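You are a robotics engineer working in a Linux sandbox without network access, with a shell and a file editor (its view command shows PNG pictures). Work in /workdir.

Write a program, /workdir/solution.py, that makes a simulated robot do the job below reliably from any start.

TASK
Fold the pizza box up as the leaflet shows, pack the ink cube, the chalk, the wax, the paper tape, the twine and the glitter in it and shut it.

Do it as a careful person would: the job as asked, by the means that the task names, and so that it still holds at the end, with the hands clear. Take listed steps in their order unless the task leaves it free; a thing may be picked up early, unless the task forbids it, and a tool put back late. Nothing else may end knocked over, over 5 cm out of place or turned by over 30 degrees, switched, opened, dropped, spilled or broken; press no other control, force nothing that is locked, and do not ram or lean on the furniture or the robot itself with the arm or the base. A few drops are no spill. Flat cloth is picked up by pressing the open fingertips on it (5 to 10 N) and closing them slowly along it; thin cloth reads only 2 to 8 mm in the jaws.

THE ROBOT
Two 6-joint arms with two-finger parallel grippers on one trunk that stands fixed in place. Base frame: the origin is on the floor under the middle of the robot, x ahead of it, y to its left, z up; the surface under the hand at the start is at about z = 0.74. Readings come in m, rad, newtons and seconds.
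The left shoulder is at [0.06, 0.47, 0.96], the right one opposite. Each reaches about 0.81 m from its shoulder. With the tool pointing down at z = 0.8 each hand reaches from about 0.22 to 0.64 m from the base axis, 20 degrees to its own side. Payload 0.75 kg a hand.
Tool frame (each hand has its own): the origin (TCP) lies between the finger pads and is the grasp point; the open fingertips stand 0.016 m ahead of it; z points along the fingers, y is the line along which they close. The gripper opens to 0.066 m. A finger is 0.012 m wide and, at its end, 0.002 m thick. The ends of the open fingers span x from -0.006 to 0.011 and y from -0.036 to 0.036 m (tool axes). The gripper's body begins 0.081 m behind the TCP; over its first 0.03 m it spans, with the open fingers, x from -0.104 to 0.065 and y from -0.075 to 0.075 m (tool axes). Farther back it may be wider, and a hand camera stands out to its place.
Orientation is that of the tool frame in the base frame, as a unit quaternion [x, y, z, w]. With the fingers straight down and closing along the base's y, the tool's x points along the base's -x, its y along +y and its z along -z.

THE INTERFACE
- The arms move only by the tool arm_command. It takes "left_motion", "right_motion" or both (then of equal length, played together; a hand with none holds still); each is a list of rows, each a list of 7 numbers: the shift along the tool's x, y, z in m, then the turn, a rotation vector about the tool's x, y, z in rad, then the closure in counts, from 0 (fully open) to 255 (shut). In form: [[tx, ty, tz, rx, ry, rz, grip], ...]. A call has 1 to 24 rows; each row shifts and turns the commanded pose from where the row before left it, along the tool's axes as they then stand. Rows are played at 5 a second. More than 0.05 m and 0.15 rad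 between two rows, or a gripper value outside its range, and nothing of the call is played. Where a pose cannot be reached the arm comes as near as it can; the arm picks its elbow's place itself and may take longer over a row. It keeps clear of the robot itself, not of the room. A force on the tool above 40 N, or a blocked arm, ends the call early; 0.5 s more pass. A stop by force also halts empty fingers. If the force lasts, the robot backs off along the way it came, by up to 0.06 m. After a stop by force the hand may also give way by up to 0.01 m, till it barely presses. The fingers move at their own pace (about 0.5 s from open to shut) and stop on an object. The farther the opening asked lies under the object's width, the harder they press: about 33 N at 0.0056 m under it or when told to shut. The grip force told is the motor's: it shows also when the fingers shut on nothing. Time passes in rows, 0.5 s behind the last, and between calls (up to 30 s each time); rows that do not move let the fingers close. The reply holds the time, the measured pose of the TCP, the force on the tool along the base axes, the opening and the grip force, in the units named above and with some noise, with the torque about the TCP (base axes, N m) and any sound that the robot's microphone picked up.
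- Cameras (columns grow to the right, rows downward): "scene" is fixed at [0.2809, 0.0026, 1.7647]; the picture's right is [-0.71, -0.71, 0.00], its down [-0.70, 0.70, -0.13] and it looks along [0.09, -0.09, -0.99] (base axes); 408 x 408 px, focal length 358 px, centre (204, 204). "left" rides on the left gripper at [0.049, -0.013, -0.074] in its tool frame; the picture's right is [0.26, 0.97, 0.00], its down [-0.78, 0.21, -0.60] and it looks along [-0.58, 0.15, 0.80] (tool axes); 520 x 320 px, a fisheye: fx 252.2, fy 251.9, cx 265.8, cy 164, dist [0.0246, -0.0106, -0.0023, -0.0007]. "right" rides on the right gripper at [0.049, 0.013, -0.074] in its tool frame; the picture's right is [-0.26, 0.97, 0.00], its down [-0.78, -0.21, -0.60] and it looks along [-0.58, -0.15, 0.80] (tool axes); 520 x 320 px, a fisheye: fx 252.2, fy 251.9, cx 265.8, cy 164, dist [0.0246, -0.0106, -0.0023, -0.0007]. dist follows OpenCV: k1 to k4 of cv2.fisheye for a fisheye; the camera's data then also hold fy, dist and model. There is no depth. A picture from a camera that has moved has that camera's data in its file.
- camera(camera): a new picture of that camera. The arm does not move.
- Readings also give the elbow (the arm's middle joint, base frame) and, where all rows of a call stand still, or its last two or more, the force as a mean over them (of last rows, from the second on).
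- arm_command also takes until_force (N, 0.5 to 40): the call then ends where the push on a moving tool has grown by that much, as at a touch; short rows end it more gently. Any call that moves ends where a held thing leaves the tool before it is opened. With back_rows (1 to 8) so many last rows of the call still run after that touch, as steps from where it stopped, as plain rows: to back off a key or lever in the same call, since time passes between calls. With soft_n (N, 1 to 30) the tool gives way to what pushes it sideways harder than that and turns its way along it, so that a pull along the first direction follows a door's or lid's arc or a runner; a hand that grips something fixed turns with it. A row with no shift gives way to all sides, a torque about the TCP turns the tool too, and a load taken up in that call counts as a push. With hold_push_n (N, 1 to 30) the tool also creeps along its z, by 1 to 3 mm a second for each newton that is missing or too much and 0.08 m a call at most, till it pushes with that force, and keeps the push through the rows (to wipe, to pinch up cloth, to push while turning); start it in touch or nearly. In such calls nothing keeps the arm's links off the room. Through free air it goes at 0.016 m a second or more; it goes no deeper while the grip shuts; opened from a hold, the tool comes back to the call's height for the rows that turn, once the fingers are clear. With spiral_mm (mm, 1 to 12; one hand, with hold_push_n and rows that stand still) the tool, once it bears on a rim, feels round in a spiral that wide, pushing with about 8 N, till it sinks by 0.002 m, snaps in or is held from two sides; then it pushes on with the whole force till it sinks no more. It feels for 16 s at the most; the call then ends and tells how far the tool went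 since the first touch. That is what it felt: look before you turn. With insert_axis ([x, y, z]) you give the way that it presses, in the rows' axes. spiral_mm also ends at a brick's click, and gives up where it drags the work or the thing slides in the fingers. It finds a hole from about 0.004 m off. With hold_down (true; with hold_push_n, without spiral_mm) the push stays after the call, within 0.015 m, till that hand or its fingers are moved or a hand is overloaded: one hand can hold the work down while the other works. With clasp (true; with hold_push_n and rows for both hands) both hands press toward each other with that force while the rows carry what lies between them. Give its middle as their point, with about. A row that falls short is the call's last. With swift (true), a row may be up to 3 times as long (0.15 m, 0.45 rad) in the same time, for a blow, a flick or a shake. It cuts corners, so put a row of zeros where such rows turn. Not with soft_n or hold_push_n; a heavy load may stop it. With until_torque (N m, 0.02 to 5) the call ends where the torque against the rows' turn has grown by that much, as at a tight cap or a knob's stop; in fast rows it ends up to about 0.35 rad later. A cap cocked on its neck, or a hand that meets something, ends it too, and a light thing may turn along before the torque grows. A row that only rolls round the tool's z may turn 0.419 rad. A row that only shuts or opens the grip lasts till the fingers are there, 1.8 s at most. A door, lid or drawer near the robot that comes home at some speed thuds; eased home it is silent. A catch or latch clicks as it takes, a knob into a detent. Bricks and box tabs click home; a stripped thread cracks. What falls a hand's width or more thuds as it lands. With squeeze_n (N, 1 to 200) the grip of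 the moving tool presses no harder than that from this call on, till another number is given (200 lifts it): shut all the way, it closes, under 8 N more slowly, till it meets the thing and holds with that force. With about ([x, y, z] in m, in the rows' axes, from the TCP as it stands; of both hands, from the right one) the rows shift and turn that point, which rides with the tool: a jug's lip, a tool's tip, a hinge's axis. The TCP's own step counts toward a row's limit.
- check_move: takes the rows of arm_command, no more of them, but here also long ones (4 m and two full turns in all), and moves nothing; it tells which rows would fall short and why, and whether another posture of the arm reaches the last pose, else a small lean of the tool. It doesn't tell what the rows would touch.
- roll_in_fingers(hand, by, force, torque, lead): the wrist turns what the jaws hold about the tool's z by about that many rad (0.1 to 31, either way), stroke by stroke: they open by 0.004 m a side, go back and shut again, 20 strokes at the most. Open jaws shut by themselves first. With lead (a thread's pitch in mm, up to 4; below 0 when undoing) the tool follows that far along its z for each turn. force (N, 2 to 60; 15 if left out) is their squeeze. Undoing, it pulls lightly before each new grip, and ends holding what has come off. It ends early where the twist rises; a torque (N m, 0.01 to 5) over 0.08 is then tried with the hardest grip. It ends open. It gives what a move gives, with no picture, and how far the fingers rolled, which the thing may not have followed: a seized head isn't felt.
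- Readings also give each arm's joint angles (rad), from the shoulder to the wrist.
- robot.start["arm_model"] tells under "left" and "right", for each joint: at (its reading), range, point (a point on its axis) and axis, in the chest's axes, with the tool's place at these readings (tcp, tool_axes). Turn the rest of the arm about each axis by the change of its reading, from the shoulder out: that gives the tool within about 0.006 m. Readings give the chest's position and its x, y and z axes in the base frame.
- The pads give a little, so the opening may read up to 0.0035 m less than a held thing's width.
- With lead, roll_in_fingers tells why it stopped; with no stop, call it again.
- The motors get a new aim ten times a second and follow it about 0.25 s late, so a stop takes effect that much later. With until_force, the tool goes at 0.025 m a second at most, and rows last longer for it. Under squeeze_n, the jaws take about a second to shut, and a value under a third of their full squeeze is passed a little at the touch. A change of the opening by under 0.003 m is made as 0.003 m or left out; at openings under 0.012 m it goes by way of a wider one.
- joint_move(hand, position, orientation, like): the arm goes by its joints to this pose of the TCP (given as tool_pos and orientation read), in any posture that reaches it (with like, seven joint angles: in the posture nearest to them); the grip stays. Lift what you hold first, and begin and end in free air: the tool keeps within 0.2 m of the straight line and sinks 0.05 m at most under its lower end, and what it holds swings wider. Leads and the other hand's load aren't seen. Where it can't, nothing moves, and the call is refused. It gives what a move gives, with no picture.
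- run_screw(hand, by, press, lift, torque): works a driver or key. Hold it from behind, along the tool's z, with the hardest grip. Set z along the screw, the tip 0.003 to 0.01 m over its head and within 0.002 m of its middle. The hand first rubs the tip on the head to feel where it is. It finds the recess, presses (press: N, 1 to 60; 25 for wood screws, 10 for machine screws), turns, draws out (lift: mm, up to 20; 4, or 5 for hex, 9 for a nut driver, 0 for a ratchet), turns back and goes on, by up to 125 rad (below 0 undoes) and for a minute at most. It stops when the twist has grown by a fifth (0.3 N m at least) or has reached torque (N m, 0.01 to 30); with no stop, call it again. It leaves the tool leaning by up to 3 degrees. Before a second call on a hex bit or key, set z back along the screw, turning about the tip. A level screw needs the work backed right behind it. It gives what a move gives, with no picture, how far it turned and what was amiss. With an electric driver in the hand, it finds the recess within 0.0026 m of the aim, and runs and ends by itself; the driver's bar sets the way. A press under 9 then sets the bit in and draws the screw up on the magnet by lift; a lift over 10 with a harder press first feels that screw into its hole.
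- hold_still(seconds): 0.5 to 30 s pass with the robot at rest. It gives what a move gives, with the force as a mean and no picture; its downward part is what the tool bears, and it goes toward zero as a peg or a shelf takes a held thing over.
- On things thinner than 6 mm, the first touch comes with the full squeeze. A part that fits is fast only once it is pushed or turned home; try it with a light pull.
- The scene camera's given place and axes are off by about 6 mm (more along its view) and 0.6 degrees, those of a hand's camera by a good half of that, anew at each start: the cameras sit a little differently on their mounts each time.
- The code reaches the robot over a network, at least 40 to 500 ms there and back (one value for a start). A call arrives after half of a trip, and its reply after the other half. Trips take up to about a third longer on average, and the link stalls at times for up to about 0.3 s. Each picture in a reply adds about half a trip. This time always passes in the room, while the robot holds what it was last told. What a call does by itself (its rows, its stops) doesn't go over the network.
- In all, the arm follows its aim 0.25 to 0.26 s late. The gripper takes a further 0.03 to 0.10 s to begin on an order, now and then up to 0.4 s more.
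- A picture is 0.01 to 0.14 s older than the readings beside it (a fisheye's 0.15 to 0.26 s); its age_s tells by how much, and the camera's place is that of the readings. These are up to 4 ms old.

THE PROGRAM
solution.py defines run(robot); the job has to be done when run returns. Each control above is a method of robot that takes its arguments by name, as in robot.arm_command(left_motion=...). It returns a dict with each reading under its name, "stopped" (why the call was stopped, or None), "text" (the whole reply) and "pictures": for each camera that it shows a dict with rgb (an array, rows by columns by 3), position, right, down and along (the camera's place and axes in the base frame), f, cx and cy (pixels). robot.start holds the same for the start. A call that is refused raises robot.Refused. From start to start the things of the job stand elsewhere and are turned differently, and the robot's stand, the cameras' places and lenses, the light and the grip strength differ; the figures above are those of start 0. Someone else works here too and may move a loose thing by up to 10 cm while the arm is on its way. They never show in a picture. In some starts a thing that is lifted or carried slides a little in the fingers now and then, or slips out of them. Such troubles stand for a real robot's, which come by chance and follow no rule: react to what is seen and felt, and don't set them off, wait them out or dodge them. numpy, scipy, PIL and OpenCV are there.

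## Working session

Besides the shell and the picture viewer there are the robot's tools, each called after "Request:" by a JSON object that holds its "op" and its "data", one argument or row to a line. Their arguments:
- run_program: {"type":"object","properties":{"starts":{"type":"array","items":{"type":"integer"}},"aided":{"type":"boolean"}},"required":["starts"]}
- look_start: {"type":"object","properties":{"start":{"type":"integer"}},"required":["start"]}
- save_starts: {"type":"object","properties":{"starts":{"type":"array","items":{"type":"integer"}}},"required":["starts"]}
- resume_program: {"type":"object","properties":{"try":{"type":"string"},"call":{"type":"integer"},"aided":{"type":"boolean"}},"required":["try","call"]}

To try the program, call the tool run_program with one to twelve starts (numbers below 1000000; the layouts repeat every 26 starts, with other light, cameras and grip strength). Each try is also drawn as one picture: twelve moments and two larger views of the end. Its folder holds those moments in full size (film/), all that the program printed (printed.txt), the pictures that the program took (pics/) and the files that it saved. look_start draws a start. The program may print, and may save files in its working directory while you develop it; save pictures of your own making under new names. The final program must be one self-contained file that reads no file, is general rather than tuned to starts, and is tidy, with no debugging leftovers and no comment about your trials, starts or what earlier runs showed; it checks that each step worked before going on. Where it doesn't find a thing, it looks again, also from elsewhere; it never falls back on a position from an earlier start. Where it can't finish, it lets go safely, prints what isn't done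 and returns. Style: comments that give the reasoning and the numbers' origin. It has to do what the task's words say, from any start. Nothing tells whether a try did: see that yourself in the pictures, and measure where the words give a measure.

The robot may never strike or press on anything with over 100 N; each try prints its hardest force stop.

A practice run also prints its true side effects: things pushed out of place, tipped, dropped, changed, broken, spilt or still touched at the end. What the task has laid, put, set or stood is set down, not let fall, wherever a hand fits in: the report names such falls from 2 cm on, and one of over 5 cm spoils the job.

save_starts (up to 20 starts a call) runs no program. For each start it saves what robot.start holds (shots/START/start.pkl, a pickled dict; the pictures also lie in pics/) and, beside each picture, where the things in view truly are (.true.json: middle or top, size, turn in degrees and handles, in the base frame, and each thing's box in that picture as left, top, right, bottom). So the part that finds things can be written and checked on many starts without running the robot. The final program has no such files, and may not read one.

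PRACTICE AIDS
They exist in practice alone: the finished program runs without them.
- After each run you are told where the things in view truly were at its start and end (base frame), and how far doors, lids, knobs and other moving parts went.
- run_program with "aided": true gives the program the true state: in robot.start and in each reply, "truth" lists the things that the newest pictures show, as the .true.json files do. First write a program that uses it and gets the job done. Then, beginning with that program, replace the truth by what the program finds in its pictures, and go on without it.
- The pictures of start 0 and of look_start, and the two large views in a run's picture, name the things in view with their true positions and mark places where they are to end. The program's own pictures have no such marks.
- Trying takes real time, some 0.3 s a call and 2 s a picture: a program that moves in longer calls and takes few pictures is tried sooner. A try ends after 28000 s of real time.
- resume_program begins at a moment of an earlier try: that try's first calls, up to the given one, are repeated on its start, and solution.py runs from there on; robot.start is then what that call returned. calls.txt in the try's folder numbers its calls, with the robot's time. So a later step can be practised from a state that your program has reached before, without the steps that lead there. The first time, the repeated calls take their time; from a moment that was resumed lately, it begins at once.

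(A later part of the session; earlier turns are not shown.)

Request:
{"op": "run_program", "data": {
  "starts": [62,63,64,65,66,67,68,69,70,71,72,73]
}}

```text
start 62: the program ran to its end; ended at 1425 s after 620 calls; force stops 1, the hardest at 40 N; side effects: none; picture: runs/116_start62/film.png
truly, at the start (base frame, m): pizza box middle [0.35, 0.01, 0.741], turned -67.0 degrees; ink cube middle [0.568, 0.267, 0.757], turned 89.0 degrees; pizza box inside top [0.351, 0.011, 0.743], turned -67.0 degrees; chalk middle [0.493, 0.261, 0.757], turned 94.0 degrees; wax middle [0.418, 0.256, 0.757], turned 99.0 degrees; paper tape middle [0.307, -0.247, 0.757], turned -98.0 degrees; twine middle [0.382, -0.25, 0.757], turned -93.0 degrees; glitter middle [0.456, -0.253, 0.757], turned -88.0 degrees; pizza box left back ear middle [0.39, 0.142, 0.741], turned to 0.0 degrees (shut 90.0, open 0.0); pizza box left lid wing middle [0.474, 0.166, 0.741], turned to 0.0 degrees (shut 90.0, open 0.0); pizza box left side middle [0.309, 0.108, 0.741], turned to 0.0 degrees (shut 90.0, open 0.0); pizza box back wall middle [0.432, 0.044, 0.741], turned to -0.0 degrees (shut 90.0, open 0.0); pizza box lid middle [0.509, 0.076, 0.741], turned to 0.0 degrees (shut 90.0, open 0.0); first narrow board middle [0.493, 0.261, 0.744], turned 94.0 degrees; pizza box left front ear middle [0.226, 0.073, 0.741], turned to 0.0 degrees (shut 90.0, open 0.0); pizza box lid flap middle [0.582, 0.107, 0.741], turned to 0.0 degrees (shut 90.0, open 0.0)
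truly, at the end (base frame, m): pizza box middle [0.302, 0.003, 0.741], turned -86.0 degrees; ink cube middle [0.276, 0.051, 0.752], turned 94.0 degrees; pizza box inside top [0.303, 0.003, 0.743], turned -86.0 degrees; wax middle [0.28, -0.001, 0.752], turned 94.0 degrees; paper tape middle [0.283, -0.048, 0.752], turned -95.0 degrees; twine middle [0.337, -0.045, 0.752], turned -91.0 degrees; second narrow board middle [0.382, -0.25, 0.744], turned -93.0 degrees; first narrow board middle [0.493, 0.261, 0.744], turned 94.0 degrees
truly, parts that move: pizza box left back ear turns from 90 (shut) to 0 (open) degrees: 0 at the start, -31.1 to 151.5 on the way, 89.5 at the end; pizza box left lid wing turns from 90 (shut) to 0 (open) degrees: 0 at the start, 0 to 164.9 on the way, 93.7 at the end; pizza box left side turns from 90 (shut) to 0 (open) degrees: 0 at the start, 0 to 147.3 on the way, 90 at the end; pizza box back wall turns from 90 (shut) to 0 (open) degrees: -0 at the start, -0.4 to 90.6 on the way, 86.9 at the end; pizza box lid turns from 90 (shut) to 0 (open) degrees: 0 at the start, -0.3 to 96.1 on the way, 96 at the end; pizza box left front ear turns from 90 (shut) to 0 (open) degrees: 0 at the start, -31.2 to 152.1 on the way, 89.5 at the end; pizza box lid flap turns from 90 (shut) to 0 (open) degrees: 0 at the start, 0 to 113.2 on the way, 83.4 at the end; pizza box right front ear turns from 90 (shut) to 0 (open) degrees: 0 at the start, -22.4 to 151.8 on the way, 89.5 at the end
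fold the left side up: stopped in row 16 (right hand): the force on the tool passed its limit at 40 N (the readings are from after the stop)
The box is folded, packed and shut.

start 63: the program ran to its end; ended at 1308 s after 585 calls; force stops 0; side effects: none; picture: runs/116_start63/film.png
truly, at the start (base frame, m): pizza box middle [0.342, 0.032, 0.742], turned -98.0 degrees; ink cube middle [0.548, 0.268, 0.757], turned 53.0 degrees; pizza box inside top [0.344, 0.032, 0.743], turned -98.0 degrees; chalk middle [0.484, 0.307, 0.757], turned 58.0 degrees; wax middle [0.42, 0.347, 0.757], turned 63.0 degrees; paper tape middle [0.398, -0.159, 0.758], turned -162.0 degrees; twine middle [0.428, -0.228, 0.758], turned -157.0 degrees; glitter middle [0.457, -0.297, 0.758], turned -152.0 degrees; pizza box right side middle [0.327, -0.073, 0.742], turned to -0.0 degrees (shut 90.0, open 0.0); pizza box left side middle [0.357, 0.137, 0.742], turned to 0.0 degrees (shut 90.0, open 0.0); pizza box left front ear middle [0.267, 0.15, 0.742], turned to -0.0 degrees (shut 90.0, open 0.0); pizza box right back ear middle [0.415, -0.085, 0.741], turned to -0.0 degrees (shut 90.0, open 0.0); pizza box right front ear middle [0.238, -0.06, 0.742], turned to 0.0 degrees (shut 90.0, open 0.0); second narrow board middle [0.428, -0.228, 0.744], turned -157.0 degrees; pizza box left back ear middle [0.444, 0.125, 0.741], turned to 0.0 degrees (shut 90.0, open 0.0); pizza box front wall middle [0.254, 0.045, 0.742], turned to -0.0 degrees (shut 90.0, open 0.0)
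truly, at the end (base frame, m): pizza box middle [0.327, 0.001, 0.741], turned -86.0 degrees; pizza box inside top [0.328, 0.001, 0.743], turned -86.0 degrees; first narrow board middle [0.484, 0.307, 0.744], turned 58.0 degrees; second narrow board middle [0.431, -0.223, 0.744], turned -156.0 degrees
truly, parts that move: pizza box right side turns from 90 (shut) to 0 (open) degrees: -0 at the start, -0 to 144.2 on the way, 89.2 at the end; pizza box left side turns from 90 (shut) to 0 (open) degrees: 0 at the start, 0 to 146.9 on the way, 89.7 at the end; pizza box left front ear turns from 90 (shut) to 0 (open) degrees: -0 at the start, -29.4 to 150.4 on the way, 89.5 at the end; pizza box right back ear turns from 90 (shut) to 0 (open) degrees: -0 at the start, -22.7 to 151.4 on the way, 89.3 at the end; pizza box right front ear turns from 90 (shut) to 0 (open) degrees: 0 at the start, -22.7 to 152.2 on the way, 89.5 at the end; pizza box left back ear turns from 90 (shut) to 0 (open) degrees: 0 at the start, -29.4 to 151.6 on the way, 89.3 at the end; pizza box front wall turns from 90 (shut) to 0 (open) degrees: -0 at the start, -0 to 91.6 on the way, 89.2 at the end; pizza box right lid wing turns from 90 (shut) to 0 (open) degrees: 0 at the start, 0 to 165 on the way, 90.1 at the end
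pack the twine: it is no longer there
The box is folded, packed and shut.

start 64: the program ran to its end; ended at 1308 s after 594 calls; force stops 0; side effects: none; picture: runs/116_start64/film.png
truly, at the start (base frame, m): pizza box middle [0.36, 0.059, 0.741], turned -97.0 degrees; ink cube middle [0.402, 0.259, 0.757], turned 39.0 degrees; pizza box inside top [0.362, 0.059, 0.743], turned -97.0 degrees; chalk middle [0.351, 0.313, 0.757], turned 44.0 degrees; wax middle [0.299, 0.367, 0.757], turned 49.0 degrees; paper tape middle [0.5, -0.153, 0.757], turned -177.0 degrees; twine middle [0.51, -0.227, 0.757], turned -172.0 degrees; glitter middle [0.52, -0.301, 0.757], turned -167.0 degrees; pizza box right side middle [0.348, -0.047, 0.741], turned to 0.0 degrees (shut 90.0, open 0.0); pizza box right front ear middle [0.258, -0.036, 0.741], turned to 0.0 degrees (shut 90.0, open 0.0); pizza box right back ear middle [0.435, -0.057, 0.741], turned to 0.0 degrees (shut 90.0, open 0.0); pizza box left side middle [0.373, 0.164, 0.741], turned to 0.0 degrees (shut 90.0, open 0.0); pizza box left front ear middle [0.284, 0.175, 0.741], turned to 0.0 degrees (shut 90.0, open 0.0); first narrow board middle [0.351, 0.313, 0.744], turned 44.0 degrees; second narrow board middle [0.51, -0.227, 0.744], turned -172.0 degrees; pizza box right lid wing middle [0.522, -0.058, 0.741], turned to 0.0 degrees (shut 90.0, open 0.0)
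truly, at the end (base frame, m): pizza box middle [0.298, -0.001, 0.741], turned -78.0 degrees; pizza box inside top [0.3, 0.0, 0.743], turned -78.0 degrees; first narrow board middle [0.35, 0.313, 0.744], turned 44.0 degrees; second narrow board middle [0.51, -0.227, 0.744], turned -172.0 degrees
truly, parts that move: pizza box right side turns from 90 (shut) to 0 (open) degrees: 0 at the start, 0 to 148.1 on the way, 89.7 at the end; pizza box right front ear turns from 90 (shut) to 0 (open) degrees: 0 at the start, -34.2 to 151.4 on the way, 89.5 at the end; pizza box right back ear turns from 90 (shut) to 0 (open) degrees: 0 at the start, -34.1 to 151.4 on the way, 89.3 at the end; pizza box left side turns from 90 (shut) to 0 (open) degrees: 0 at the start, 0 to 147.3 on the way, 89.3 at the end; pizza box left front ear turns from 90 (shut) to 0 (open) degrees: 0 at the start, -30.7 to 151.5 on the way, 89.5 at the end; pizza box right lid wing turns from 90 (shut) to 0 (open) degrees: 0 at the start, 0 to 171.1 on the way, 95.8 at the end; pizza box front wall turns from 90 (shut) to 0 (open) degrees: -0 at the start, -0.1 to 91.2 on the way, 89.2 at the end; pizza box back wall turns from 90 (shut) to 0 (open) degrees: -0 at the start, -0.5 to 90.6 on the way, 87 at the end
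The box is folded, packed and shut.

start 65: the program ran to its end; ended at 1350 s after 587 calls; force stops 0; side effects: none; picture: runs/116_start65/film.png
truly, at the start (base frame, m): pizza box middle [0.37, 0.01, 0.742], turned -56.0 degrees; ink cube middle [0.54, 0.382, 0.758], turned 137.0 degrees; pizza box inside top [0.371, 0.011, 0.743], turned -56.0 degrees; chalk middle [0.494, 0.323, 0.757], turned 142.0 degrees; wax middle [0.448, 0.264, 0.757], turned 147.0 degrees; paper tape middle [0.433, -0.171, 0.758], turned 171.0 degrees; twine middle [0.427, -0.246, 0.758], turned 176.0 degrees; glitter middle [0.421, -0.321, 0.758], turned -179.0 degrees; pizza box right front ear middle [0.356, -0.128, 0.741], turned to 0.0 degrees (shut 90.0, open 0.0); pizza box front wall middle [0.297, -0.04, 0.741], turned to 0.0 degrees (shut 90.0, open 0.0); pizza box wall top middle [0.278, -0.053, 0.741], turned to 0.0 degrees (shut 90.0, open 0.0); pizza box inner wall middle [0.259, -0.066, 0.741], turned to 0.0 degrees (shut 90.0, open 0.0); pizza box right side middle [0.43, -0.078, 0.741], turned to -0.0 degrees (shut 90.0, open 0.0); pizza box left back ear middle [0.383, 0.147, 0.742], turned to 0.0 degrees (shut 90.0, open 0.0); pizza box left lid wing middle [0.46, 0.188, 0.741], turned to -0.0 degrees (shut 90.0, open 0.0); first narrow board middle [0.494, 0.323, 0.744], turned 142.0 degrees
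truly, at the end (base frame, m): pizza box middle [0.332, 0.002, 0.741], turned -88.0 degrees; pizza box inside top [0.333, 0.002, 0.743], turned -88.0 degrees; first narrow board middle [0.503, 0.32, 0.744], turned 147.0 degrees; second narrow board middle [0.427, -0.248, 0.744], turned 176.0 degrees
truly, parts that move: pizza box right front ear turns from 90 (shut) to 0 (open) degrees: 0 at the start, -33.2 to 150.5 on the way, 89.5 at the end; pizza box front wall turns from 90 (shut) to 0 (open) degrees: 0 at the start, 0 to 91.1 on the way, 89.2 at the end; pizza box wall top turns from 90 (shut) to 0 (open) degrees: 0 at the start, 0 to 98 on the way, 91.7 at the end; pizza box inner wall turns from 90 (shut) to 0 (open) degrees: 0 at the start, 0 to 118.8 on the way, 87.2 at the end; pizza box right side turns from 90 (shut) to 0 (open) degrees: -0 at the start, -0 to 147.8 on the way, 89.1 at the end; pizza box left back ear turns from 90 (shut) to 0 (open) degrees: 0 at the start, -32.3 to 151.3 on the way, 89.2 at the end; pizza box left lid wing turns from 90 (shut) to 0 (open) degrees: -0 at the start, -0.1 to 166.3 on the way, 93.7 at the end; pizza box left front ear turns from 90 (shut) to 0 (open) degrees: 0 at the start, -32.3 to 151.1 on the way, 89.5 at the end
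The box is folded, packed and shut.

start 66: the program ran to its end; ended at 1614 s after 619 calls; force stops 0; side effects: none; picture: runs/116_start66/film.png
truly, at the start (base frame, m): pizza box middle [0.348, 0.047, 0.741], turned -82.0 degrees; ink cube middle [0.475, 0.248, 0.757], turned -98.0 degrees; pizza box inside top [0.35, 0.047, 0.743], turned -82.0 degrees; chalk middle [0.55, 0.244, 0.757], turned -93.0 degrees; wax middle [0.625, 0.239, 0.757], turned -88.0 degrees; paper tape middle [0.563, -0.152, 0.757], turned 166.0 degrees; twine middle [0.552, -0.226, 0.757], turned 171.0 degrees; glitter middle [0.54, -0.3, 0.757], turned 176.0 degrees; pizza box right side middle [0.363, -0.058, 0.741], turned to 0.0 degrees (shut 90.0, open 0.0); pizza box right back ear middle [0.45, -0.045, 0.741], turned to 0.0 degrees (shut 90.0, open 0.0); pizza box right front ear middle [0.274, -0.07, 0.741], turned to 0.0 degrees (shut 90.0, open 0.0); pizza box left side middle [0.333, 0.152, 0.741], turned to 0.0 degrees (shut 90.0, open 0.0); pizza box left back ear middle [0.421, 0.164, 0.741], turned to 0.0 degrees (shut 90.0, open 0.0); pizza box right lid wing middle [0.535, -0.024, 0.741], turned to 0.0 degrees (shut 90.0, open 0.0); pizza box back wall middle [0.436, 0.06, 0.741], turned to -0.0 degrees (shut 90.0, open 0.0); second narrow board middle [0.552, -0.226, 0.744], turned 171.0 degrees
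truly, at the end (base frame, m): pizza box middle [0.304, 0.003, 0.741], turned -93.0 degrees; ink cube middle [0.284, 0.054, 0.752], turned -95.0 degrees; pizza box inside top [0.305, 0.003, 0.743], turned -93.0 degrees; wax middle [0.335, 0.003, 0.752], turned -93.0 degrees; paper tape middle [0.278, -0.046, 0.752], turned 177.0 degrees; twine middle [0.338, -0.049, 0.752], turned 155.0 degrees; glitter middle [0.282, 0.005, 0.752], turned -170.0 degrees; first narrow board middle [0.55, 0.244, 0.744], turned -93.0 degrees; second narrow board middle [0.552, -0.226, 0.744], turned 171.0 degrees
truly, parts that move: pizza box right side turns from 90 (shut) to 0 (open) degrees: 0 at the start, 0 to 145.5 on the way, 89.1 at the end; pizza box right back ear turns from 90 (shut) to 0 (open) degrees: 0 at the start, -26.6 to 151.7 on the way, 86.7 at the end; pizza box right front ear turns from 90 (shut) to 0 (open) degrees: 0 at the start, -26.6 to 152.2 on the way, 89.5 at the end; pizza box left side turns from 90 (shut) to 0 (open) degrees: 0 at the start, 0 to 148.9 on the way, 89.7 at the end; pizza box left back ear turns from 90 (shut) to 0 (open) degrees: 0 at the start, -37.6 to 151.1 on the way, 89.3 at the end; pizza box right lid wing turns from 90 (shut) to 0 (open) degrees: 0 at the start, 0 to 167 on the way, 96.2 at the end; pizza box back wall turns from 90 (shut) to 0 (open) degrees: -0 at the start, -0.3 to 90.6 on the way, 86.9 at the end; pizza box front wall turns from 90 (shut) to 0 (open) degrees: -0 at the start, -0 to 90.8 on the way, 89.2 at the end
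pack the chalk: stopped in row 11 (left hand): the held thing left the tool
The box is folded, packed and shut.

start 67: the program ran to its end; ended at 1469 s after 633 calls; force stops 0; side effects: none; picture: runs/116_start67/film.png
truly, at the start (base frame, m): pizza box middle [0.378, -0.116, 0.741], turned -109.0 degrees; ink cube middle [0.296, 0.113, 0.757], turned -100.0 degrees; pizza box inside top [0.38, -0.117, 0.743], turned -109.0 degrees; chalk middle [0.371, 0.106, 0.757], turned -95.0 degrees; wax middle [0.446, 0.099, 0.757], turned -90.0 degrees; paper tape middle [0.352, -0.314, 0.757], turned -128.0 degrees; twine middle [0.415, -0.355, 0.757], turned -123.0 degrees; glitter middle [0.478, -0.396, 0.757], turned -118.0 degrees; pizza box left front ear middle [0.328, 0.014, 0.741], turned to 0.0 degrees (shut 90.0, open 0.0); first narrow board middle [0.371, 0.106, 0.744], turned -95.0 degrees; second narrow board middle [0.415, -0.355, 0.744], turned -123.0 degrees; pizza box left side middle [0.413, -0.016, 0.741], turned to 0.0 degrees (shut 90.0, open 0.0); pizza box front wall middle [0.294, -0.087, 0.741], turned to -0.0 degrees (shut 90.0, open 0.0); pizza box wall top middle [0.273, -0.079, 0.741], turned to -0.0 degrees (shut 90.0, open 0.0); pizza box right back ear middle [0.426, -0.245, 0.741], turned to 0.0 degrees (shut 90.0, open 0.0); pizza box inner wall middle [0.252, -0.072, 0.741], turned to 0.0 degrees (shut 90.0, open 0.0)
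truly, at the end (base frame, m): pizza box middle [0.343, -0.035, 0.741], turned -92.0 degrees; ink cube middle [0.322, 0.017, 0.752], turned -91.0 degrees; pizza box inside top [0.344, -0.035, 0.743], turned -92.0 degrees; wax middle [0.318, -0.031, 0.752], turned -92.0 degrees; paper tape middle [0.381, -0.085, 0.752], turned -116.0 degrees; twine middle [0.32, -0.084, 0.752], turned -123.0 degrees; glitter middle [0.378, -0.036, 0.752], turned -89.0 degrees; second narrow board middle [0.415, -0.355, 0.744], turned -123.0 degrees; pizza box right side middle [0.34, -0.121, 0.761], turned to 89.7 degrees (shut 90.0, open 0.0); pizza box right lid wing middle [0.345, -0.117, 0.763], turned to 90.4 degrees (shut 90.0, open 0.0)
truly, parts that move: pizza box left front ear turns from 90 (shut) to 0 (open) degrees: 0 at the start, -23.2 to 152.1 on the way, 89.5 at the end; pizza box left side turns from 90 (shut) to 0 (open) degrees: 0 at the start, 0 to 144.3 on the way, 88.7 at the end; pizza box front wall turns from 90 (shut) to 0 (open) degrees: -0 at the start, -0 to 91.5 on the way, 89.2 at the end; pizza box wall top turns from 90 (shut) to 0 (open) degrees: -0 at the start, -0 to 88.7 on the way, 87.3 at the end; pizza box right back ear turns from 90 (shut) to 0 (open) degrees: 0 at the start, -27.5 to 150.5 on the way, 89.3 at the end; pizza box inner wall turns from 90 (shut) to 0 (open) degrees: 0 at the start, 0 to 118.5 on the way, 91.6 at the end; pizza box right side turns from 90 (shut) to 0 (open) degrees: 0 at the start, 0 to 145.9 on the way, 89.7 at the end; pizza box right lid wing turns from 90 (shut) to 0 (open) degrees: 0 at the start, 0 to 165.3 on the way, 90.4 at the end
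fold the left wing up: its edge slipped off the finger
fold the left wing up: its edge slipped off the finger
The box is folded, packed and shut.

start 68: the program ran to its end; ended at 1544 s after 642 calls; force stops 0; side effects: none; picture: runs/116_start68/film.png
truly, at the start (base frame, m): pizza box middle [0.397, -0.113, 0.741], turned -122.0 degrees; ink cube middle [0.595, 0.163, 0.757], turned 91.0 degrees; pizza box inside top [0.398, -0.114, 0.743], turned -122.0 degrees; chalk middle [0.521, 0.156, 0.757], turned 96.0 degrees; wax middle [0.446, 0.148, 0.757], turned 101.0 degrees; paper tape middle [0.315, -0.325, 0.757], turned -149.0 degrees; twine middle [0.358, -0.386, 0.757], turned -144.0 degrees; glitter middle [0.402, -0.447, 0.757], turned -139.0 degrees; pizza box right back ear middle [0.415, -0.249, 0.741], turned to 0.0 degrees (shut 90.0, open 0.0); pizza box right lid wing middle [0.493, -0.288, 0.741], turned to 0.0 degrees (shut 90.0, open 0.0); second narrow board middle [0.358, -0.386, 0.744], turned -144.0 degrees; pizza box right side middle [0.34, -0.203, 0.741], turned to 0.0 degrees (shut 90.0, open 0.0); pizza box back wall middle [0.472, -0.16, 0.741], turned to -0.0 degrees (shut 90.0, open 0.0); pizza box lid middle [0.542, -0.205, 0.741], turned to 0.0 degrees (shut 90.0, open 0.0); pizza box lid flap middle [0.609, -0.247, 0.741], turned to 0.0 degrees (shut 90.0, open 0.0); pizza box right front ear middle [0.264, -0.154, 0.741], turned to 0.0 degrees (shut 90.0, open 0.0)
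truly, at the end (base frame, m): pizza box middle [0.324, 0.009, 0.741], turned -96.0 degrees; pizza box inside top [0.326, 0.009, 0.743], turned -96.0 degrees; chalk middle [0.312, 0.063, 0.752], turned 83.0 degrees; wax middle [0.307, 0.013, 0.752], turned 83.0 degrees; paper tape middle [0.296, -0.035, 0.752], turned -155.0 degrees; twine middle [0.355, -0.045, 0.752], turned -150.0 degrees; glitter middle [0.36, 0.002, 0.752], turned -176.0 degrees; second narrow board middle [0.358, -0.385, 0.744], turned -144.0 degrees
truly, parts that move: pizza box right back ear turns from 90 (shut) to 0 (open) degrees: 0 at the start, -34.3 to 150.5 on the way, 84.3 at the end; pizza box right lid wing turns from 90 (shut) to 0 (open) degrees: 0 at the start, 0 to 169.8 on the way, 90.7 at the end; pizza box right side turns from 90 (shut) to 0 (open) degrees: 0 at the start, 0 to 148.1 on the way, 89.3 at the end; pizza box back wall turns from 90 (shut) to 0 (open) degrees: -0 at the start, -0.6 to 90.6 on the way, 86.9 at the end; pizza box lid turns from 90 (shut) to 0 (open) degrees: 0 at the start, -0.1 to 96 on the way, 96 at the end; pizza box lid flap turns from 90 (shut) to 0 (open) degrees: 0 at the start, 0 to 109.3 on the way, 83.4 at the end; pizza box right front ear turns from 90 (shut) to 0 (open) degrees: 0 at the start, -34.3 to 150.8 on the way, 89.5 at the end; pizza box left front ear turns from 90 (shut) to 0 (open) degrees: 0 at the start, -27.9 to 150.5 on the way, 89.5 at the end
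fold the right wing up: not as it should be yet
pack the chalk: it is no longer there
The box is folded, packed and shut.

start 69: the program ran to its end; ended at 1311 s after 575 calls; force stops 0; side effects: none; picture: runs/116_start69/film.png
truly, at the start (base frame, m): pizza box middle [0.351, 0.067, 0.742], turned -80.0 degrees; ink cube middle [0.368, 0.248, 0.758], turned -72.0 degrees; pizza box inside top [0.353, 0.067, 0.743], turned -80.0 degrees; chalk middle [0.437, 0.278, 0.757], turned -66.0 degrees; wax middle [0.506, 0.308, 0.757], turned -61.0 degrees; paper tape middle [0.411, -0.283, 0.757], turned -58.0 degrees; twine middle [0.471, -0.237, 0.757], turned -53.0 degrees; glitter middle [0.53, -0.192, 0.757], turned -48.0 degrees; pizza box left side middle [0.332, 0.171, 0.742], turned to -0.0 degrees (shut 90.0, open 0.0); pizza box left back ear middle [0.419, 0.186, 0.742], turned to 0.0 degrees (shut 90.0, open 0.0); pizza box right side middle [0.369, -0.038, 0.742], turned to -0.0 degrees (shut 90.0, open 0.0); pizza box right front ear middle [0.281, -0.053, 0.742], turned to -0.0 degrees (shut 90.0, open 0.0); first narrow board middle [0.437, 0.278, 0.744], turned -67.0 degrees; pizza box left front ear middle [0.244, 0.156, 0.741], turned to 0.0 degrees (shut 90.0, open 0.0); pizza box back wall middle [0.438, 0.082, 0.742], turned to -0.0 degrees (shut 90.0, open 0.0); pizza box right back ear middle [0.456, -0.022, 0.742], turned to 0.0 degrees (shut 90.0, open 0.0)
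truly, at the end (base frame, m): pizza box middle [0.345, -0.007, 0.741], turned -93.0 degrees; ink cube middle [0.324, 0.042, 0.752], turned -93.0 degrees; pizza box inside top [0.347, -0.007, 0.743], turned -93.0 degrees; wax middle [0.319, -0.008, 0.752], turned -92.0 degrees; paper tape middle [0.319, -0.057, 0.752], turned -61.0 degrees; twine middle [0.377, -0.058, 0.752], turned -40.0 degrees; glitter middle [0.38, -0.009, 0.752], turned -51.0 degrees; first narrow board middle [0.435, 0.277, 0.744], turned -66.0 degrees; second narrow board middle [0.471, -0.237, 0.744], turned -53.0 degrees
truly, parts that move: pizza box left side turns from 90 (shut) to 0 (open) degrees: -0 at the start, -0 to 148.2 on the way, 90.3 at the end; pizza box left back ear turns from 90 (shut) to 0 (open) degrees: 0 at the start, -34.7 to 151 on the way, 89.4 at the end; pizza box right side turns from 90 (shut) to 0 (open) degrees: -0 at the start, -0 to 146.3 on the way, 89.7 at the end; pizza box right front ear turns from 90 (shut) to 0 (open) degrees: -0 at the start, -27.9 to 150.4 on the way, 89.5 at the end; pizza box left front ear turns from 90 (shut) to 0 (open) degrees: 0 at the start, -34.8 to 150.9 on the way, 89.5 at the end; pizza box back wall turns from 90 (shut) to 0 (open) degrees: -0 at the start, -0.6 to 90.6 on the way, 86.9 at the end; pizza box right back ear turns from 90 (shut) to 0 (open) degrees: 0 at the start, -27.9 to 151.7 on the way, 89.3 at the end; pizza box front wall turns from 90 (shut) to 0 (open) degrees: 0 at the start, 0 to 91.3 on the way, 89.2 at the end
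The box is folded, packed and shut.

start 70: the program ran to its end; ended at 1675 s after 635 calls; force stops 0; side effects: none; picture: runs/116_start70/film.png
truly, at the start (base frame, m): pizza box middle [0.369, -0.066, 0.741], turned -106.0 degrees; ink cube middle [0.56, 0.133, 0.757], turned 88.0 degrees; pizza box inside top [0.371, -0.067, 0.743], turned -106.0 degrees; chalk middle [0.485, 0.129, 0.757], turned 93.0 degrees; wax middle [0.411, 0.125, 0.757], turned 98.0 degrees; paper tape middle [0.528, -0.403, 0.757], turned 74.0 degrees; twine middle [0.454, -0.389, 0.757], turned 79.0 degrees; glitter middle [0.38, -0.375, 0.757], turned 84.0 degrees; pizza box left front ear middle [0.312, 0.061, 0.741], turned to 0.0 degrees (shut 90.0, open 0.0); pizza box left side middle [0.399, 0.036, 0.741], turned to 0.0 degrees (shut 90.0, open 0.0); pizza box front wall middle [0.284, -0.042, 0.741], turned to -0.0 degrees (shut 90.0, open 0.0); pizza box wall top middle [0.262, -0.035, 0.741], turned to -0.0 degrees (shut 90.0, open 0.0); pizza box inner wall middle [0.24, -0.029, 0.741], turned to 0.0 degrees (shut 90.0, open 0.0); second narrow board middle [0.454, -0.389, 0.744], turned 79.0 degrees; pizza box left back ear middle [0.483, 0.011, 0.741], turned to 0.0 degrees (shut 90.0, open 0.0); first narrow board middle [0.485, 0.129, 0.744], turned 93.0 degrees
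truly, at the end (base frame, m): pizza box middle [0.323, -0.006, 0.741], turned -103.0 degrees; ink cube middle [0.369, 0.034, 0.752], turned 92.0 degrees; pizza box inside top [0.324, -0.006, 0.743], turned -103.0 degrees; chalk middle [0.312, 0.047, 0.752], turned 77.0 degrees; wax middle [0.298, -0.002, 0.752], turned 76.0 degrees; paper tape middle [0.286, -0.048, 0.752], turned 91.0 degrees; twine middle [0.346, -0.062, 0.752], turned 96.0 degrees; glitter middle [0.358, -0.014, 0.752], turned 101.0 degrees; second narrow board middle [0.454, -0.389, 0.744], turned 79.0 degrees
truly, parts that move: pizza box left front ear turns from 90 (shut) to 0 (open) degrees: 0 at the start, -27.9 to 151.2 on the way, 89.5 at the end; pizza box left side turns from 90 (shut) to 0 (open) degrees: 0 at the start, 0 to 146 on the way, 90.1 at the end; pizza box front wall turns from 90 (shut) to 0 (open) degrees: -0 at the start, -0.1 to 90.9 on the way, 89.2 at the end; pizza box wall top turns from 90 (shut) to 0 (open) degrees: -0 at the start, -0 to 98.5 on the way, 92 at the end; pizza box inner wall turns from 90 (shut) to 0 (open) degrees: 0 at the start, 0 to 119.9 on the way, 86.9 at the end; pizza box left back ear turns from 90 (shut) to 0 (open) degrees: 0 at the start, -27.9 to 151.1 on the way, 89.3 at the end; pizza box right lid wing turns from 90 (shut) to 0 (open) degrees: 0 at the start, 0 to 169.3 on the way, 91.3 at the end; pizza box right back ear turns from 90 (shut) to 0 (open) degrees: 0 at the start, -50.3 to 150.2 on the way, 85.6 at the end
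roll the front wall over and lock it: the hands have no room for it
roll the front wall over and lock it: the hands have no room for it
roll the front wall over and lock it: the hands have no room for it
The box is folded, packed and shut.

start 71: the program ran to its end; ended at 1518 s after 646 calls; force stops 0; side effects: none; picture: runs/116_start71/film.png
truly, at the start (base frame, m): pizza box middle [0.345, -0.093, 0.741], turned -73.0 degrees; ink cube middle [0.62, 0.112, 0.757], turned 71.0 degrees; pizza box inside top [0.347, -0.092, 0.743], turned -73.0 degrees; chalk middle [0.547, 0.13, 0.757], turned 76.0 degrees; wax middle [0.475, 0.148, 0.757], turned 81.0 degrees; paper tape middle [0.477, -0.345, 0.757], turned -115.0 degrees; twine middle [0.547, -0.371, 0.757], turned -110.0 degrees; glitter middle [0.618, -0.396, 0.757], turned -105.0 degrees; pizza box left back ear middle [0.4, 0.034, 0.741], turned to 0.0 degrees (shut 90.0, open 0.0); pizza box left side middle [0.315, 0.009, 0.741], turned to 0.0 degrees (shut 90.0, open 0.0); pizza box left lid wing middle [0.485, 0.05, 0.741], turned to 0.0 degrees (shut 90.0, open 0.0); pizza box left front ear middle [0.229, -0.017, 0.741], turned to 0.0 degrees (shut 90.0, open 0.0); pizza box back wall middle [0.431, -0.067, 0.741], turned to -0.0 degrees (shut 90.0, open 0.0); pizza box lid middle [0.511, -0.044, 0.741], turned to 0.0 degrees (shut 90.0, open 0.0); pizza box right side middle [0.376, -0.194, 0.741], turned to 0.0 degrees (shut 90.0, open 0.0); pizza box front wall middle [0.26, -0.118, 0.741], turned to -0.0 degrees (shut 90.0, open 0.0)
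truly, at the end (base frame, m): pizza box middle [0.309, -0.008, 0.741], turned -99.0 degrees; ink cube middle [0.355, 0.035, 0.752], turned 94.0 degrees; pizza box inside top [0.311, -0.008, 0.743], turned -99.0 degrees; chalk middle [0.296, 0.046, 0.752], turned 81.0 degrees; wax middle [0.287, -0.005, 0.752], turned 82.0 degrees; paper tape middle [0.278, -0.052, 0.752], turned -124.0 degrees; twine middle [0.338, -0.061, 0.752], turned -105.0 degrees; glitter middle [0.346, -0.01, 0.752], turned -115.0 degrees; second narrow board middle [0.547, -0.371, 0.744], turned -110.0 degrees
truly, parts that move: pizza box left back ear turns from 90 (shut) to 0 (open) degrees: 0 at the start, -61.2 to 152.3 on the way, 89.3 at the end; pizza box left side turns from 90 (shut) to 0 (open) degrees: 0 at the start, 0 to 155.3 on the way, 89.7 at the end; pizza box left lid wing turns from 90 (shut) to 0 (open) degrees: 0 at the start, 0 to 171.1 on the way, 96.7 at the end; pizza box left front ear turns from 90 (shut) to 0 (open) degrees: 0 at the start, -61.2 to 151.3 on the way, 89.5 at the end; pizza box back wall turns from 90 (shut) to 0 (open) degrees: -0 at the start, -0.5 to 90.6 on the way, 87 at the end; pizza box lid turns from 90 (shut) to 0 (open) degrees: 0 at the start, -0.1 to 96 on the way, 96 at the end; pizza box right side turns from 90 (shut) to 0 (open) degrees: 0 at the start, 0 to 146.5 on the way, 90 at the end; pizza box front wall turns from 90 (shut) to 0 (open) degrees: -0 at the start, -0 to 91.2 on the way, 89.2 at the end
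fold the left wing up: not as it should be yet
The box is folded, packed and shut.

start 72: the program ran to its end; ended at 1518 s after 589 calls; force stops 0; side effects: none; picture: runs/116_start72/film.png
truly, at the start (base frame, m): pizza box middle [0.306, 0.015, 0.741], turned -93.0 degrees; ink cube middle [0.481, 0.205, 0.757], turned 25.0 degrees; pizza box inside top [0.308, 0.015, 0.743], turned -93.0 degrees; chalk middle [0.442, 0.27, 0.757], turned 30.0 degrees; wax middle [0.404, 0.335, 0.757], turned 35.0 degrees; paper tape middle [0.529, -0.205, 0.757], turned 158.0 degrees; twine middle [0.507, -0.277, 0.757], turned 163.0 degrees; glitter middle [0.485, -0.349, 0.757], turned 168.0 degrees; pizza box right back ear middle [0.389, -0.094, 0.741], turned to 0.0 degrees (shut 90.0, open 0.0); pizza box right side middle [0.301, -0.091, 0.741], turned to 0.0 degrees (shut 90.0, open 0.0); pizza box right lid wing middle [0.477, -0.089, 0.741], turned to 0.0 degrees (shut 90.0, open 0.0); second narrow board middle [0.507, -0.277, 0.744], turned 163.0 degrees; pizza box back wall middle [0.395, 0.011, 0.741], turned to -0.0 degrees (shut 90.0, open 0.0); pizza box right front ear middle [0.212, -0.087, 0.741], turned to 0.0 degrees (shut 90.0, open 0.0); pizza box left side middle [0.311, 0.121, 0.741], turned to 0.0 degrees (shut 90.0, open 0.0); pizza box lid middle [0.478, 0.008, 0.741], turned to 0.0 degrees (shut 90.0, open 0.0)
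truly, at the end (base frame, m): pizza box middle [0.323, -0.001, 0.741], turned -89.0 degrees; pizza box inside top [0.325, -0.001, 0.743], turned -89.0 degrees; first narrow board middle [0.442, 0.27, 0.744], turned 31.0 degrees; second narrow board middle [0.507, -0.277, 0.744], turned 163.0 degrees; yellow gift box middle [0.57, 0.768, 0.774], turned -81.0 degrees
truly, parts that move: pizza box right back ear turns from 90 (shut) to 0 (open) degrees: 0 at the start, -39.9 to 151.1 on the way, 89.3 at the end; pizza box right side turns from 90 (shut) to 0 (open) degrees: 0 at the start, 0 to 149.4 on the way, 89.9 at the end; pizza box right lid wing turns from 90 (shut) to 0 (open) degrees: 0 at the start, 0 to 172 on the way, 97.7 at the end; pizza box back wall turns from 90 (shut) to 0 (open) degrees: -0 at the start, -0.4 to 90.6 on the way, 87 at the end; pizza box right front ear turns from 90 (shut) to 0 (open) degrees: 0 at the start, -40 to 150.9 on the way, 89.5 at the end; pizza box left side turns from 90 (shut) to 0 (open) degrees: 0 at the start, 0 to 147.4 on the way, 89.6 at the end; pizza box lid turns from 90 (shut) to 0 (open) degrees: 0 at the start, -0.1 to 96 on the way, 95.9 at the end; pizza box front wall turns from 90 (shut) to 0 (open) degrees: -0 at the start, -0 to 91.1 on the way, 89.2 at the end
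The box is folded, packed and shut.

start 73: the program ran to its end; ended at 1623 s after 659 calls; force stops 0; side effects: none; picture: runs/116_start73/film.png
truly, at the start (base frame, m): pizza box middle [0.372, -0.04, 0.741], turned -109.0 degrees; pizza box inside top [0.374, -0.041, 0.743], turned -109.0 degrees; chalk middle [0.442, 0.272, 0.757], turned 166.0 degrees; wax middle [0.424, 0.199, 0.757], turned 171.0 degrees; paper tape middle [0.355, -0.229, 0.757], turned -124.0 degrees; twine middle [0.421, -0.266, 0.757], turned -119.0 degrees; glitter middle [0.486, -0.302, 0.757], turned -114.0 degrees; second narrow board middle [0.421, -0.266, 0.744], turned -119.0 degrees; pizza box right back ear middle [0.42, -0.169, 0.741], turned to 0.0 degrees (shut 90.0, open 0.0); pizza box right lid wing middle [0.505, -0.189, 0.741], turned to 0.0 degrees (shut 90.0, open 0.0); pizza box right side middle [0.337, -0.14, 0.741], turned to 0.0 degrees (shut 90.0, open 0.0); pizza box left front ear middle [0.322, 0.09, 0.741], turned to 0.0 degrees (shut 90.0, open 0.0); pizza box back wall middle [0.456, -0.07, 0.741], turned to -0.0 degrees (shut 90.0, open 0.0); pizza box lid middle [0.534, -0.098, 0.741], turned to 0.0 degrees (shut 90.0, open 0.0); pizza box left side middle [0.407, 0.06, 0.741], turned to 0.0 degrees (shut 90.0, open 0.0); pizza box right front ear middle [0.252, -0.11, 0.741], turned to 0.0 degrees (shut 90.0, open 0.0)
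truly, at the end (base frame, m): pizza box middle [0.32, 0.004, 0.741], turned -98.0 degrees; ink cube middle [0.304, 0.057, 0.752], turned 173.0 degrees; pizza box inside top [0.322, 0.004, 0.743], turned -98.0 degrees; wax middle [0.3, 0.006, 0.752], turned 172.0 degrees; paper tape middle [0.29, -0.043, 0.752], turned -133.0 degrees; twine middle [0.348, -0.05, 0.752], turned -114.0 degrees; second narrow board middle [0.419, -0.266, 0.744], turned -119.0 degrees; first narrow board middle [0.442, 0.272, 0.744], turned 167.0 degrees
truly, parts that move: pizza box right back ear turns from 90 (shut) to 0 (open) degrees: 0 at the start, -49.8 to 150.7 on the way, 85.3 at the end; pizza box right lid wing turns from 90 (shut) to 0 (open) degrees: 0 at the start, 0 to 168.2 on the way, 90.8 at the end; pizza box right side turns from 90 (shut) to 0 (open) degrees: 0 at the start, 0 to 152 on the way, 89.4 at the end; pizza box left front ear turns from 90 (shut) to 0 (open) degrees: 0 at the start, -28 to 151.7 on the way, 89.5 at the end; pizza box back wall turns from 90 (shut) to 0 (open) degrees: -0 at the start, -0.4 to 90.6 on the way, 86.9 at the end; pizza box lid turns from 90 (shut) to 0 (open) degrees: 0 at the start, -0.3 to 96 on the way, 96 at the end; pizza box left side turns from 90 (shut) to 0 (open) degrees: 0 at the start, 0 to 146.6 on the way, 89.7 at the end; pizza box right front ear turns from 90 (shut) to 0 (open) degrees: 0 at the start, -49.9 to 150.8 on the way, 89.5 at the end
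fold the left wing up: its edge slipped off the finger
The box is folded, packed and shut.
```

View /workdir/runs/116_start66/film.png

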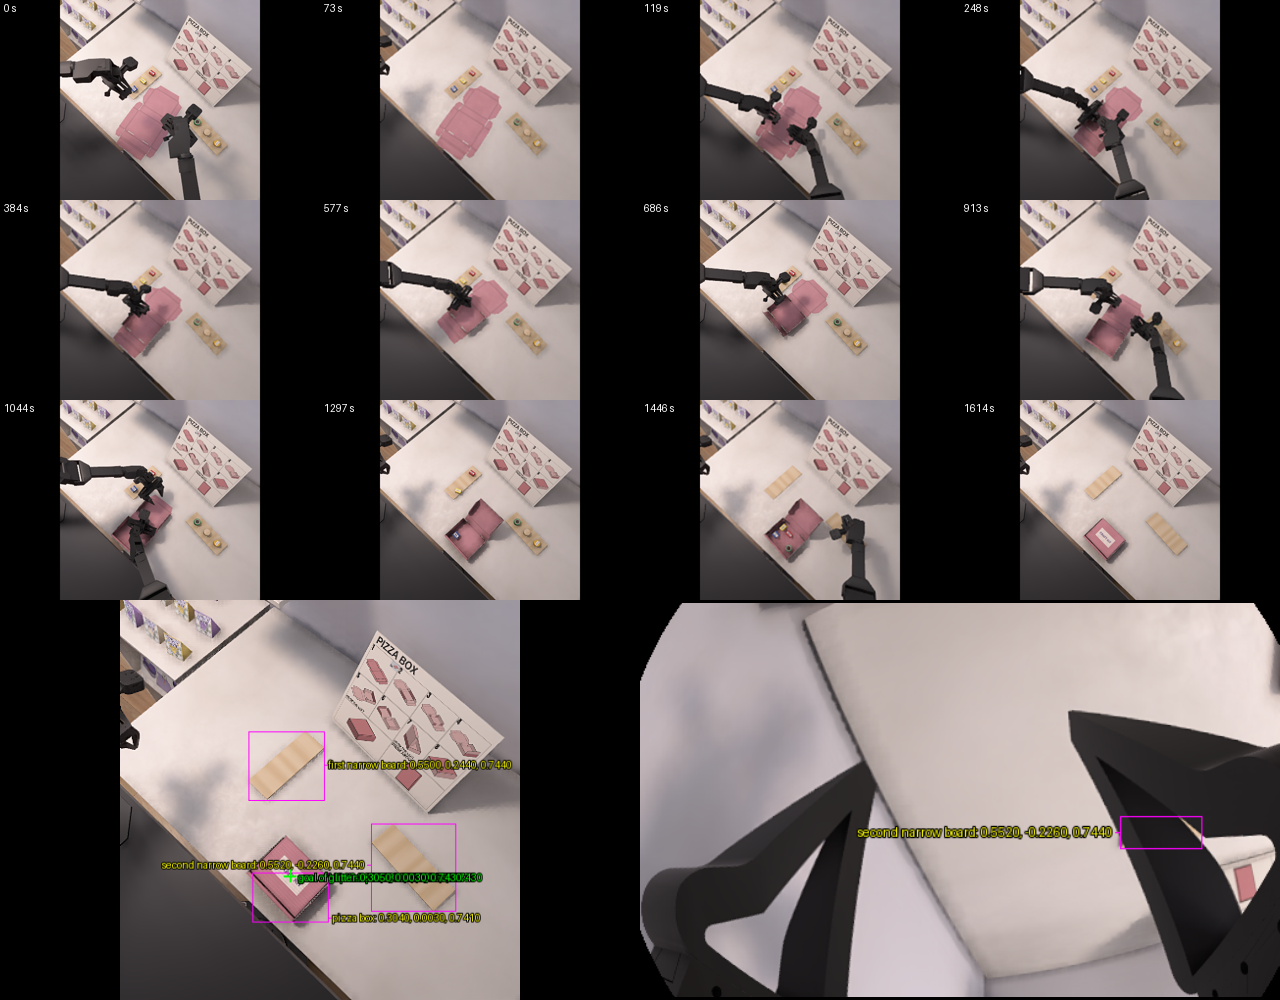

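```bash
cd /workdir && cp -r src src_116 && cp solution.py solution_116.py && ls runs/116_start66 runs/116_start66/film; ls runs/116_start66/pics | tail -8; grep -n "left the tool" -B6 -A14 runs/116_start66/calls.txt | cut -c1-200; cat src/85_pack.py
```

```text
runs/116_start66:
calls.txt
film
film.png
pics
printed.txt
solution.py

runs/116_start66/film:
00_0s.png
01_73s.png
02_119s.png
03_248s.png
04_384s.png
05_577s.png
06_686s.png
07_913s.png
08_1044s.png
09_1297s.png
10_1446s.png
11_1614s.png
634_scene.json
634_scene.png
635_right.json
635_right.png
641_right.json
641_right.png
662_right.json
662_right.png


# ---------------------------------------------------------------- packing

# Six places on the floor (mm) that leave a finger's room between the things and to the walls.
SLOTS = list(product((-22, 34), (-50, 0, 50)))
Errand = namedtuple("Errand", "arm grasp via place slot")


def grasps(thing, seen):
    """Ways (price, aim) to take a thing by its sides. The tool leans only about the line of the jaws, so that the pads
    lie flat on it. The tips stay 3 mm over what it stands on, and the jaws leave it 4 mm a side."""
    if thing.width:
        jaws = [(seen.yaw + a, thing.width if a % 180 else thing.length) for a in range(0, 360, 90)]
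    else:
        jaws = [(a, thing.length) for a in range(0, 360, 30)]
    options = []
    for (yaw, size), lean in product(jaws, (0, -15, 15, -30, 30)):
        R = about(toward(yaw), lean) @ attitude(0, 0, yaw - 90)
        depth = (thing.height / 2 - 3) * MM - TIP_HALF * abs(R[2, 0])
        tip = seen.foot + UP * thing.height / 2 * MM - R[:, 2] * depth / R[2, 2]
        options.append((abs(lean) / 150 + (size - (thing.width or size)) / 40, Aim(tip, R, (size + 8) * MM)))
    return options


class Packer(Folder):

    SURE = 0.72                          # in a hand's picture true sightings score 0.8 (in glare 0.65), false ones 0.6
    CARRY = 0.048                        # a thing's underside over the table: 7 mm over the side walls, and no more

    def make_room(self):
        """Midway between the arms, where they can shut the box, they can also fill it. It is best slid while empty."""
        self.let_go()
        with suppress(NoRoom):
            self.arrange(self.lid_strokes(), centred=True)

    def on_ground(self, point):
        """The point on the table, a board or the box's floor that lies under this one."""
        on_board = any(cv2.pointPolygonTest(np.float32(corners[:, :2]), tuple(point[:2]), False) > 0 for corners in self.boards)
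        in_box = depth_in("floor", self.box.local(point)) > 0
        return np.array([*point[:2], TABLE_Z + (CARD if in_box else BOARD[2] if on_board else 0)])

    def sight(self, view, colours, thing, near, radius):
        """Look for a thing around a point in a hand's picture, and tell whether it is there. Right at the point less
        evidence will do."""
        taken = [seen.foot for other, seen in self.things.items() if other is not thing and seen.score > 0]
        there, around = (find_thing(view, colours, thing, self.on_ground(near), reach, taken) for reach in (0.015, radius))
        if self.on_ground(around.foot)[2] != around.foot[2]:
            around = find_thing(view, colours, thing, self.on_ground(around.foot), 0.03, taken)
        seen = max(there._replace(score=there.score + 0.15), around, key=lambda sighting: sighting.score)
        if seen.score > self.SURE:
            self.note(thing, seen)
        return seen.score > self.SURE

    def glance(self, arm):
        picture, colours = self.shoot(arm.name)
        return self.estimate.view(arm.name, picture), colours

    def seek(self, thing):
        """Find a thing from near by: where it was, in the box, on the boards, and all over the table."""
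        table = [np.array([x, y, TABLE_Z]) for x in (0.28, 0.48) for y in (0.2, -0.2, 0.38, -0.38)]
        for place in [self.things[thing].foot, self.box.origin] + [corners.mean(0) for corners in self.boards] + table:
            arm = self.nearest_arm(place)
            with suppress(Failed):
                self.turn_to(arm, self.on_ground(place), 0.12)
                if self.sight(*self.glance(arm), thing, place, 0.16):
                    return
        raise Failed("it is not to be found")

    def free_slots(self, thing):
        taken = [self.box.local(seen.foot)[:2] for other, seen in self.things.items() if other is not thing]
        return [slot for slot in SLOTS if all(np.linalg.norm(place - slot) > 40 for place in taken)]

    def carried(self, grasp, via, place, foot):
        """The corners of the way on which a thing, taken where its underside is at `foot`, gets over its place."""
        start = raised(grasp, TABLE_Z + self.CARRY - foot[2])
        end = raised(place, self.CARRY - CARD)
        return [start] + [Aim(np.r_[point[:2], end.p[2]], end.R, end.width) for point in via] + [end]

    def errands(self, thing, arm, grasp):
        """Ways (price, errand) to bring a thing from this grasp to a free place. Each arm fills its own side first,
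        and the one that is nearer to the box leaves the near places to the other."""
        box, seen = self.box, self.things[thing]
        beside = box.at(-10, np.copysign(135, box.local(seen.foot)[1]), 0)
        turns_tried = wrap(box.yaw - seen.yaw, 90) + np.arange(-135, 136, 15)
        for slot, degrees, via in product(self.free_slots(thing), turns_tried, ([], [beside])):
            R = about(UP, degrees)
            place = Aim(box.at(*slot, 3) + R @ (grasp.p - seen.foot), R @ grasp.R, grasp.width)
            askew = abs(wrap(seen.yaw + degrees - box.yaw, 90)) if thing.width else 0
            selfish = (slot[0] < 0) * np.clip(10 * arm.side * box.origin[1], 0, 0.3)
            yield ((50 - slot[1] * arm.side) / 100 + selfish + abs(degrees) / 600 + askew / 100 + 0.1 * len(via),
                   Errand(arm, grasp, via, place, slot))

    def plan_errand(self, thing):
        """The cost of the roomiest way to bring a thing into the box, and that errand; or None."""
        foot, best = self.things[thing].foot, (2 * NO_ROOM, None)
        walls = [name for name in NAMES if name not in carried_by("back")]
        around = self.clutter(thing) + [Obstacle(self.box.standing(walls), 0.006, -0.001),
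                                        Obstacle(self.box.standing(carried_by("back")), 0.025, 0.004)]

        def cost(errand, limit):
            way = through(self.carried(errand.grasp, errand.via, errand.place, foot), 0.04)
            return crowding(errand.arm, [errand.grasp] + way + [errand.place], around, limit)

        for arm in self.arms:
            for price, grasp in cheapest(grasps(thing, self.things[thing]),
                                         lambda aim, limit: crowding(arm, [raised(aim, 0.06), aim], around, limit), 10):
                for more, errand in cheapest(self.errands(thing, arm, grasp), cost, 1, min(NO_ROOM, best[0] - price)):
                    best = (price + more, errand)
        return best

    def make_way(self, thing):
        """Slide the box to where a thing can be brought into it. What is most often in the way is the open lid."""
        box, foot = self.box, self.things[thing].foot
        lid = corners_of(box.standing(carried_by("back")))

        def cost(move):
            with self.estimate.supposing(move):
                return self.plan_errand(thing)[0]

        slide = self.best_slide(lambda moves: -4 * np.linalg.norm(slid(lid, box, moves)[..., :2] - foot[:2], axis=-1).min(1).clip(0, 0.2),
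                                cost, 2 * NO_ROOM)
        if slide is None:
            raise NoRoom("no hand can bring it into the box")
        self.slide(slide)

    def hover(self, thing):
        """Bring a hand over a thing, till a last look finds it where the grasp was planned. Gives the errand."""
        for _ in range(5):
            planned, (_, errand) = self.things[thing], self.plan_errand(thing)
            if errand is None:
                self.make_way(thing)
                continue
            self.park(self.hands.other(errand.arm))
            self.travel(errand.arm, backed(errand.grasp, 0.06)._replace(width=OPEN))
            if not self.sight(*self.glance(errand.arm), thing, planned.foot, 0.12):
                self.seek(thing)
                continue
            seen = self.things[thing]
            turned = wrap(seen.yaw - planned.yaw, 90 if thing.width == thing.length else 180)
            if np.linalg.norm(seen.foot - planned.foot) < 0.012 and abs(turned) < 12:
                R = about(UP, turned)
                return errand._replace(grasp=errand.grasp._replace(p=seen.foot + R @ (errand.grasp.p - planned.foot), R=R @ errand.grasp.R))
        raise Failed("it is never where it was just seen")

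    def pick(self, thing, errand):
        hands, arm, grasp = self.hands, errand.arm, errand.grasp
        others = self.obstacles(self.box, but=thing)
        _, (wide,) = roomiest(arm, [(-more * 10, [grasp._replace(width=grasp.width + more)]) for more in (0.02, 0.01, 0)], others, np.inf)
        hands.move(arm, backed(wide, 0.026), step=0.012, rest=1)
        foot = self.things[thing].foot
        last = find_thing(*self.glance(arm), thing, foot, 0.015)
        if last.score < 0.4 or np.linalg.norm(last.foot - foot) > 0.008:
            raise Failed("it is no longer there")
        hands.move(arm, wide, step=0.005, rest=1)
        if arm.now.p[2] - wide.p[2] > 0.008:
            raise Failed("a finger has landed on it")
        hands.follow({arm: [grasp._replace(width=0.0)]}, rest=5, squeeze_n=12)       # N; the things weigh a few grams
        if abs(arm.opening + 0.009 - grasp.width) > 0.007:
            raise Failed("the fingers did not get it")

    def set_down(self, arm, place):
        """Lower what the hand holds till it stands, whether or not it has slid in the fingers, and let go."""
        touch = raised(place._replace(width=0.0), -0.002)
        self.hands.follow({arm: line(arm.goal, raised(touch, 0.012), 0.012) + line(raised(touch, 0.012), touch, 0.003)}, rest=1)
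        self.hands.follow({arm: [touch._replace(width=arm.opening + 0.008)]}, rest=2)
        self.hands.move(arm, backed(arm.goal, 0.02), raised(backed(arm.goal, 0.02), 0.03), step=0.008, squeeze_n=200)
        self.hands.move(arm, raised(arm.goal._replace(width=OPEN), 0.01), rest=2)

    def pack(self, thing):
        self.let_go()
        errand = self.hover(thing)
        hands, arm, box, seen = self.hands, errand.arm, self.box, self.things[thing]
        self.pick(thing, errand)
        way = [aim._replace(width=0.0) for aim in self.carried(errand.grasp, errand.via, errand.place, seen.foot)]
        held = errand.grasp.p - seen.foot
        try:
            hands.follow({arm: line(arm.goal, way[0], 0.01) + through(way, 0.02)}, rest=1)
            self.estimate.drift(arm)
            self.estimate.loosen(0.002, 1)
            if not self.look(arm):
                raise Failed("the box is not to be made out")
            self.set_down(arm, box.carry([errand.place], self.box)[0])
        except (Failed, hands.robot.Refused):
            if arm.opening > 0.01:
                self.set_down(arm, arm.now._replace(p=self.on_ground(arm.now.p) + UP * held[2]))
            raise
        finally:
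            self.note(thing, seen._replace(foot=self.on_ground(arm.now.p), score=0))
        self.estimate.loosen(0.002, 1)
        self.look(arm)
        if not self.sight(*self.glance(arm), thing, self.box.at(*errand.slot, 3), 0.05):
            self.seek(thing)

    def take_stock(self):
        """Before the lid hides them, see that each thing is still where it belongs; one that is not is packed again."""
        arm = self.nearest_arm(self.box.origin)
        self.turn_to(arm, self.box.origin, 0.12)
        self.look(arm)
        view, colours = self.glance(arm)
        for thing in THINGS:
            if not self.sight(view, colours, thing, self.things[thing].foot, 0.02):
                self.seek(thing)
        for thing in THINGS:
            if not self.packed(thing):
                self.pack(thing)
                raise Failed(f"the {thing.name} had to be put in its place again")
```

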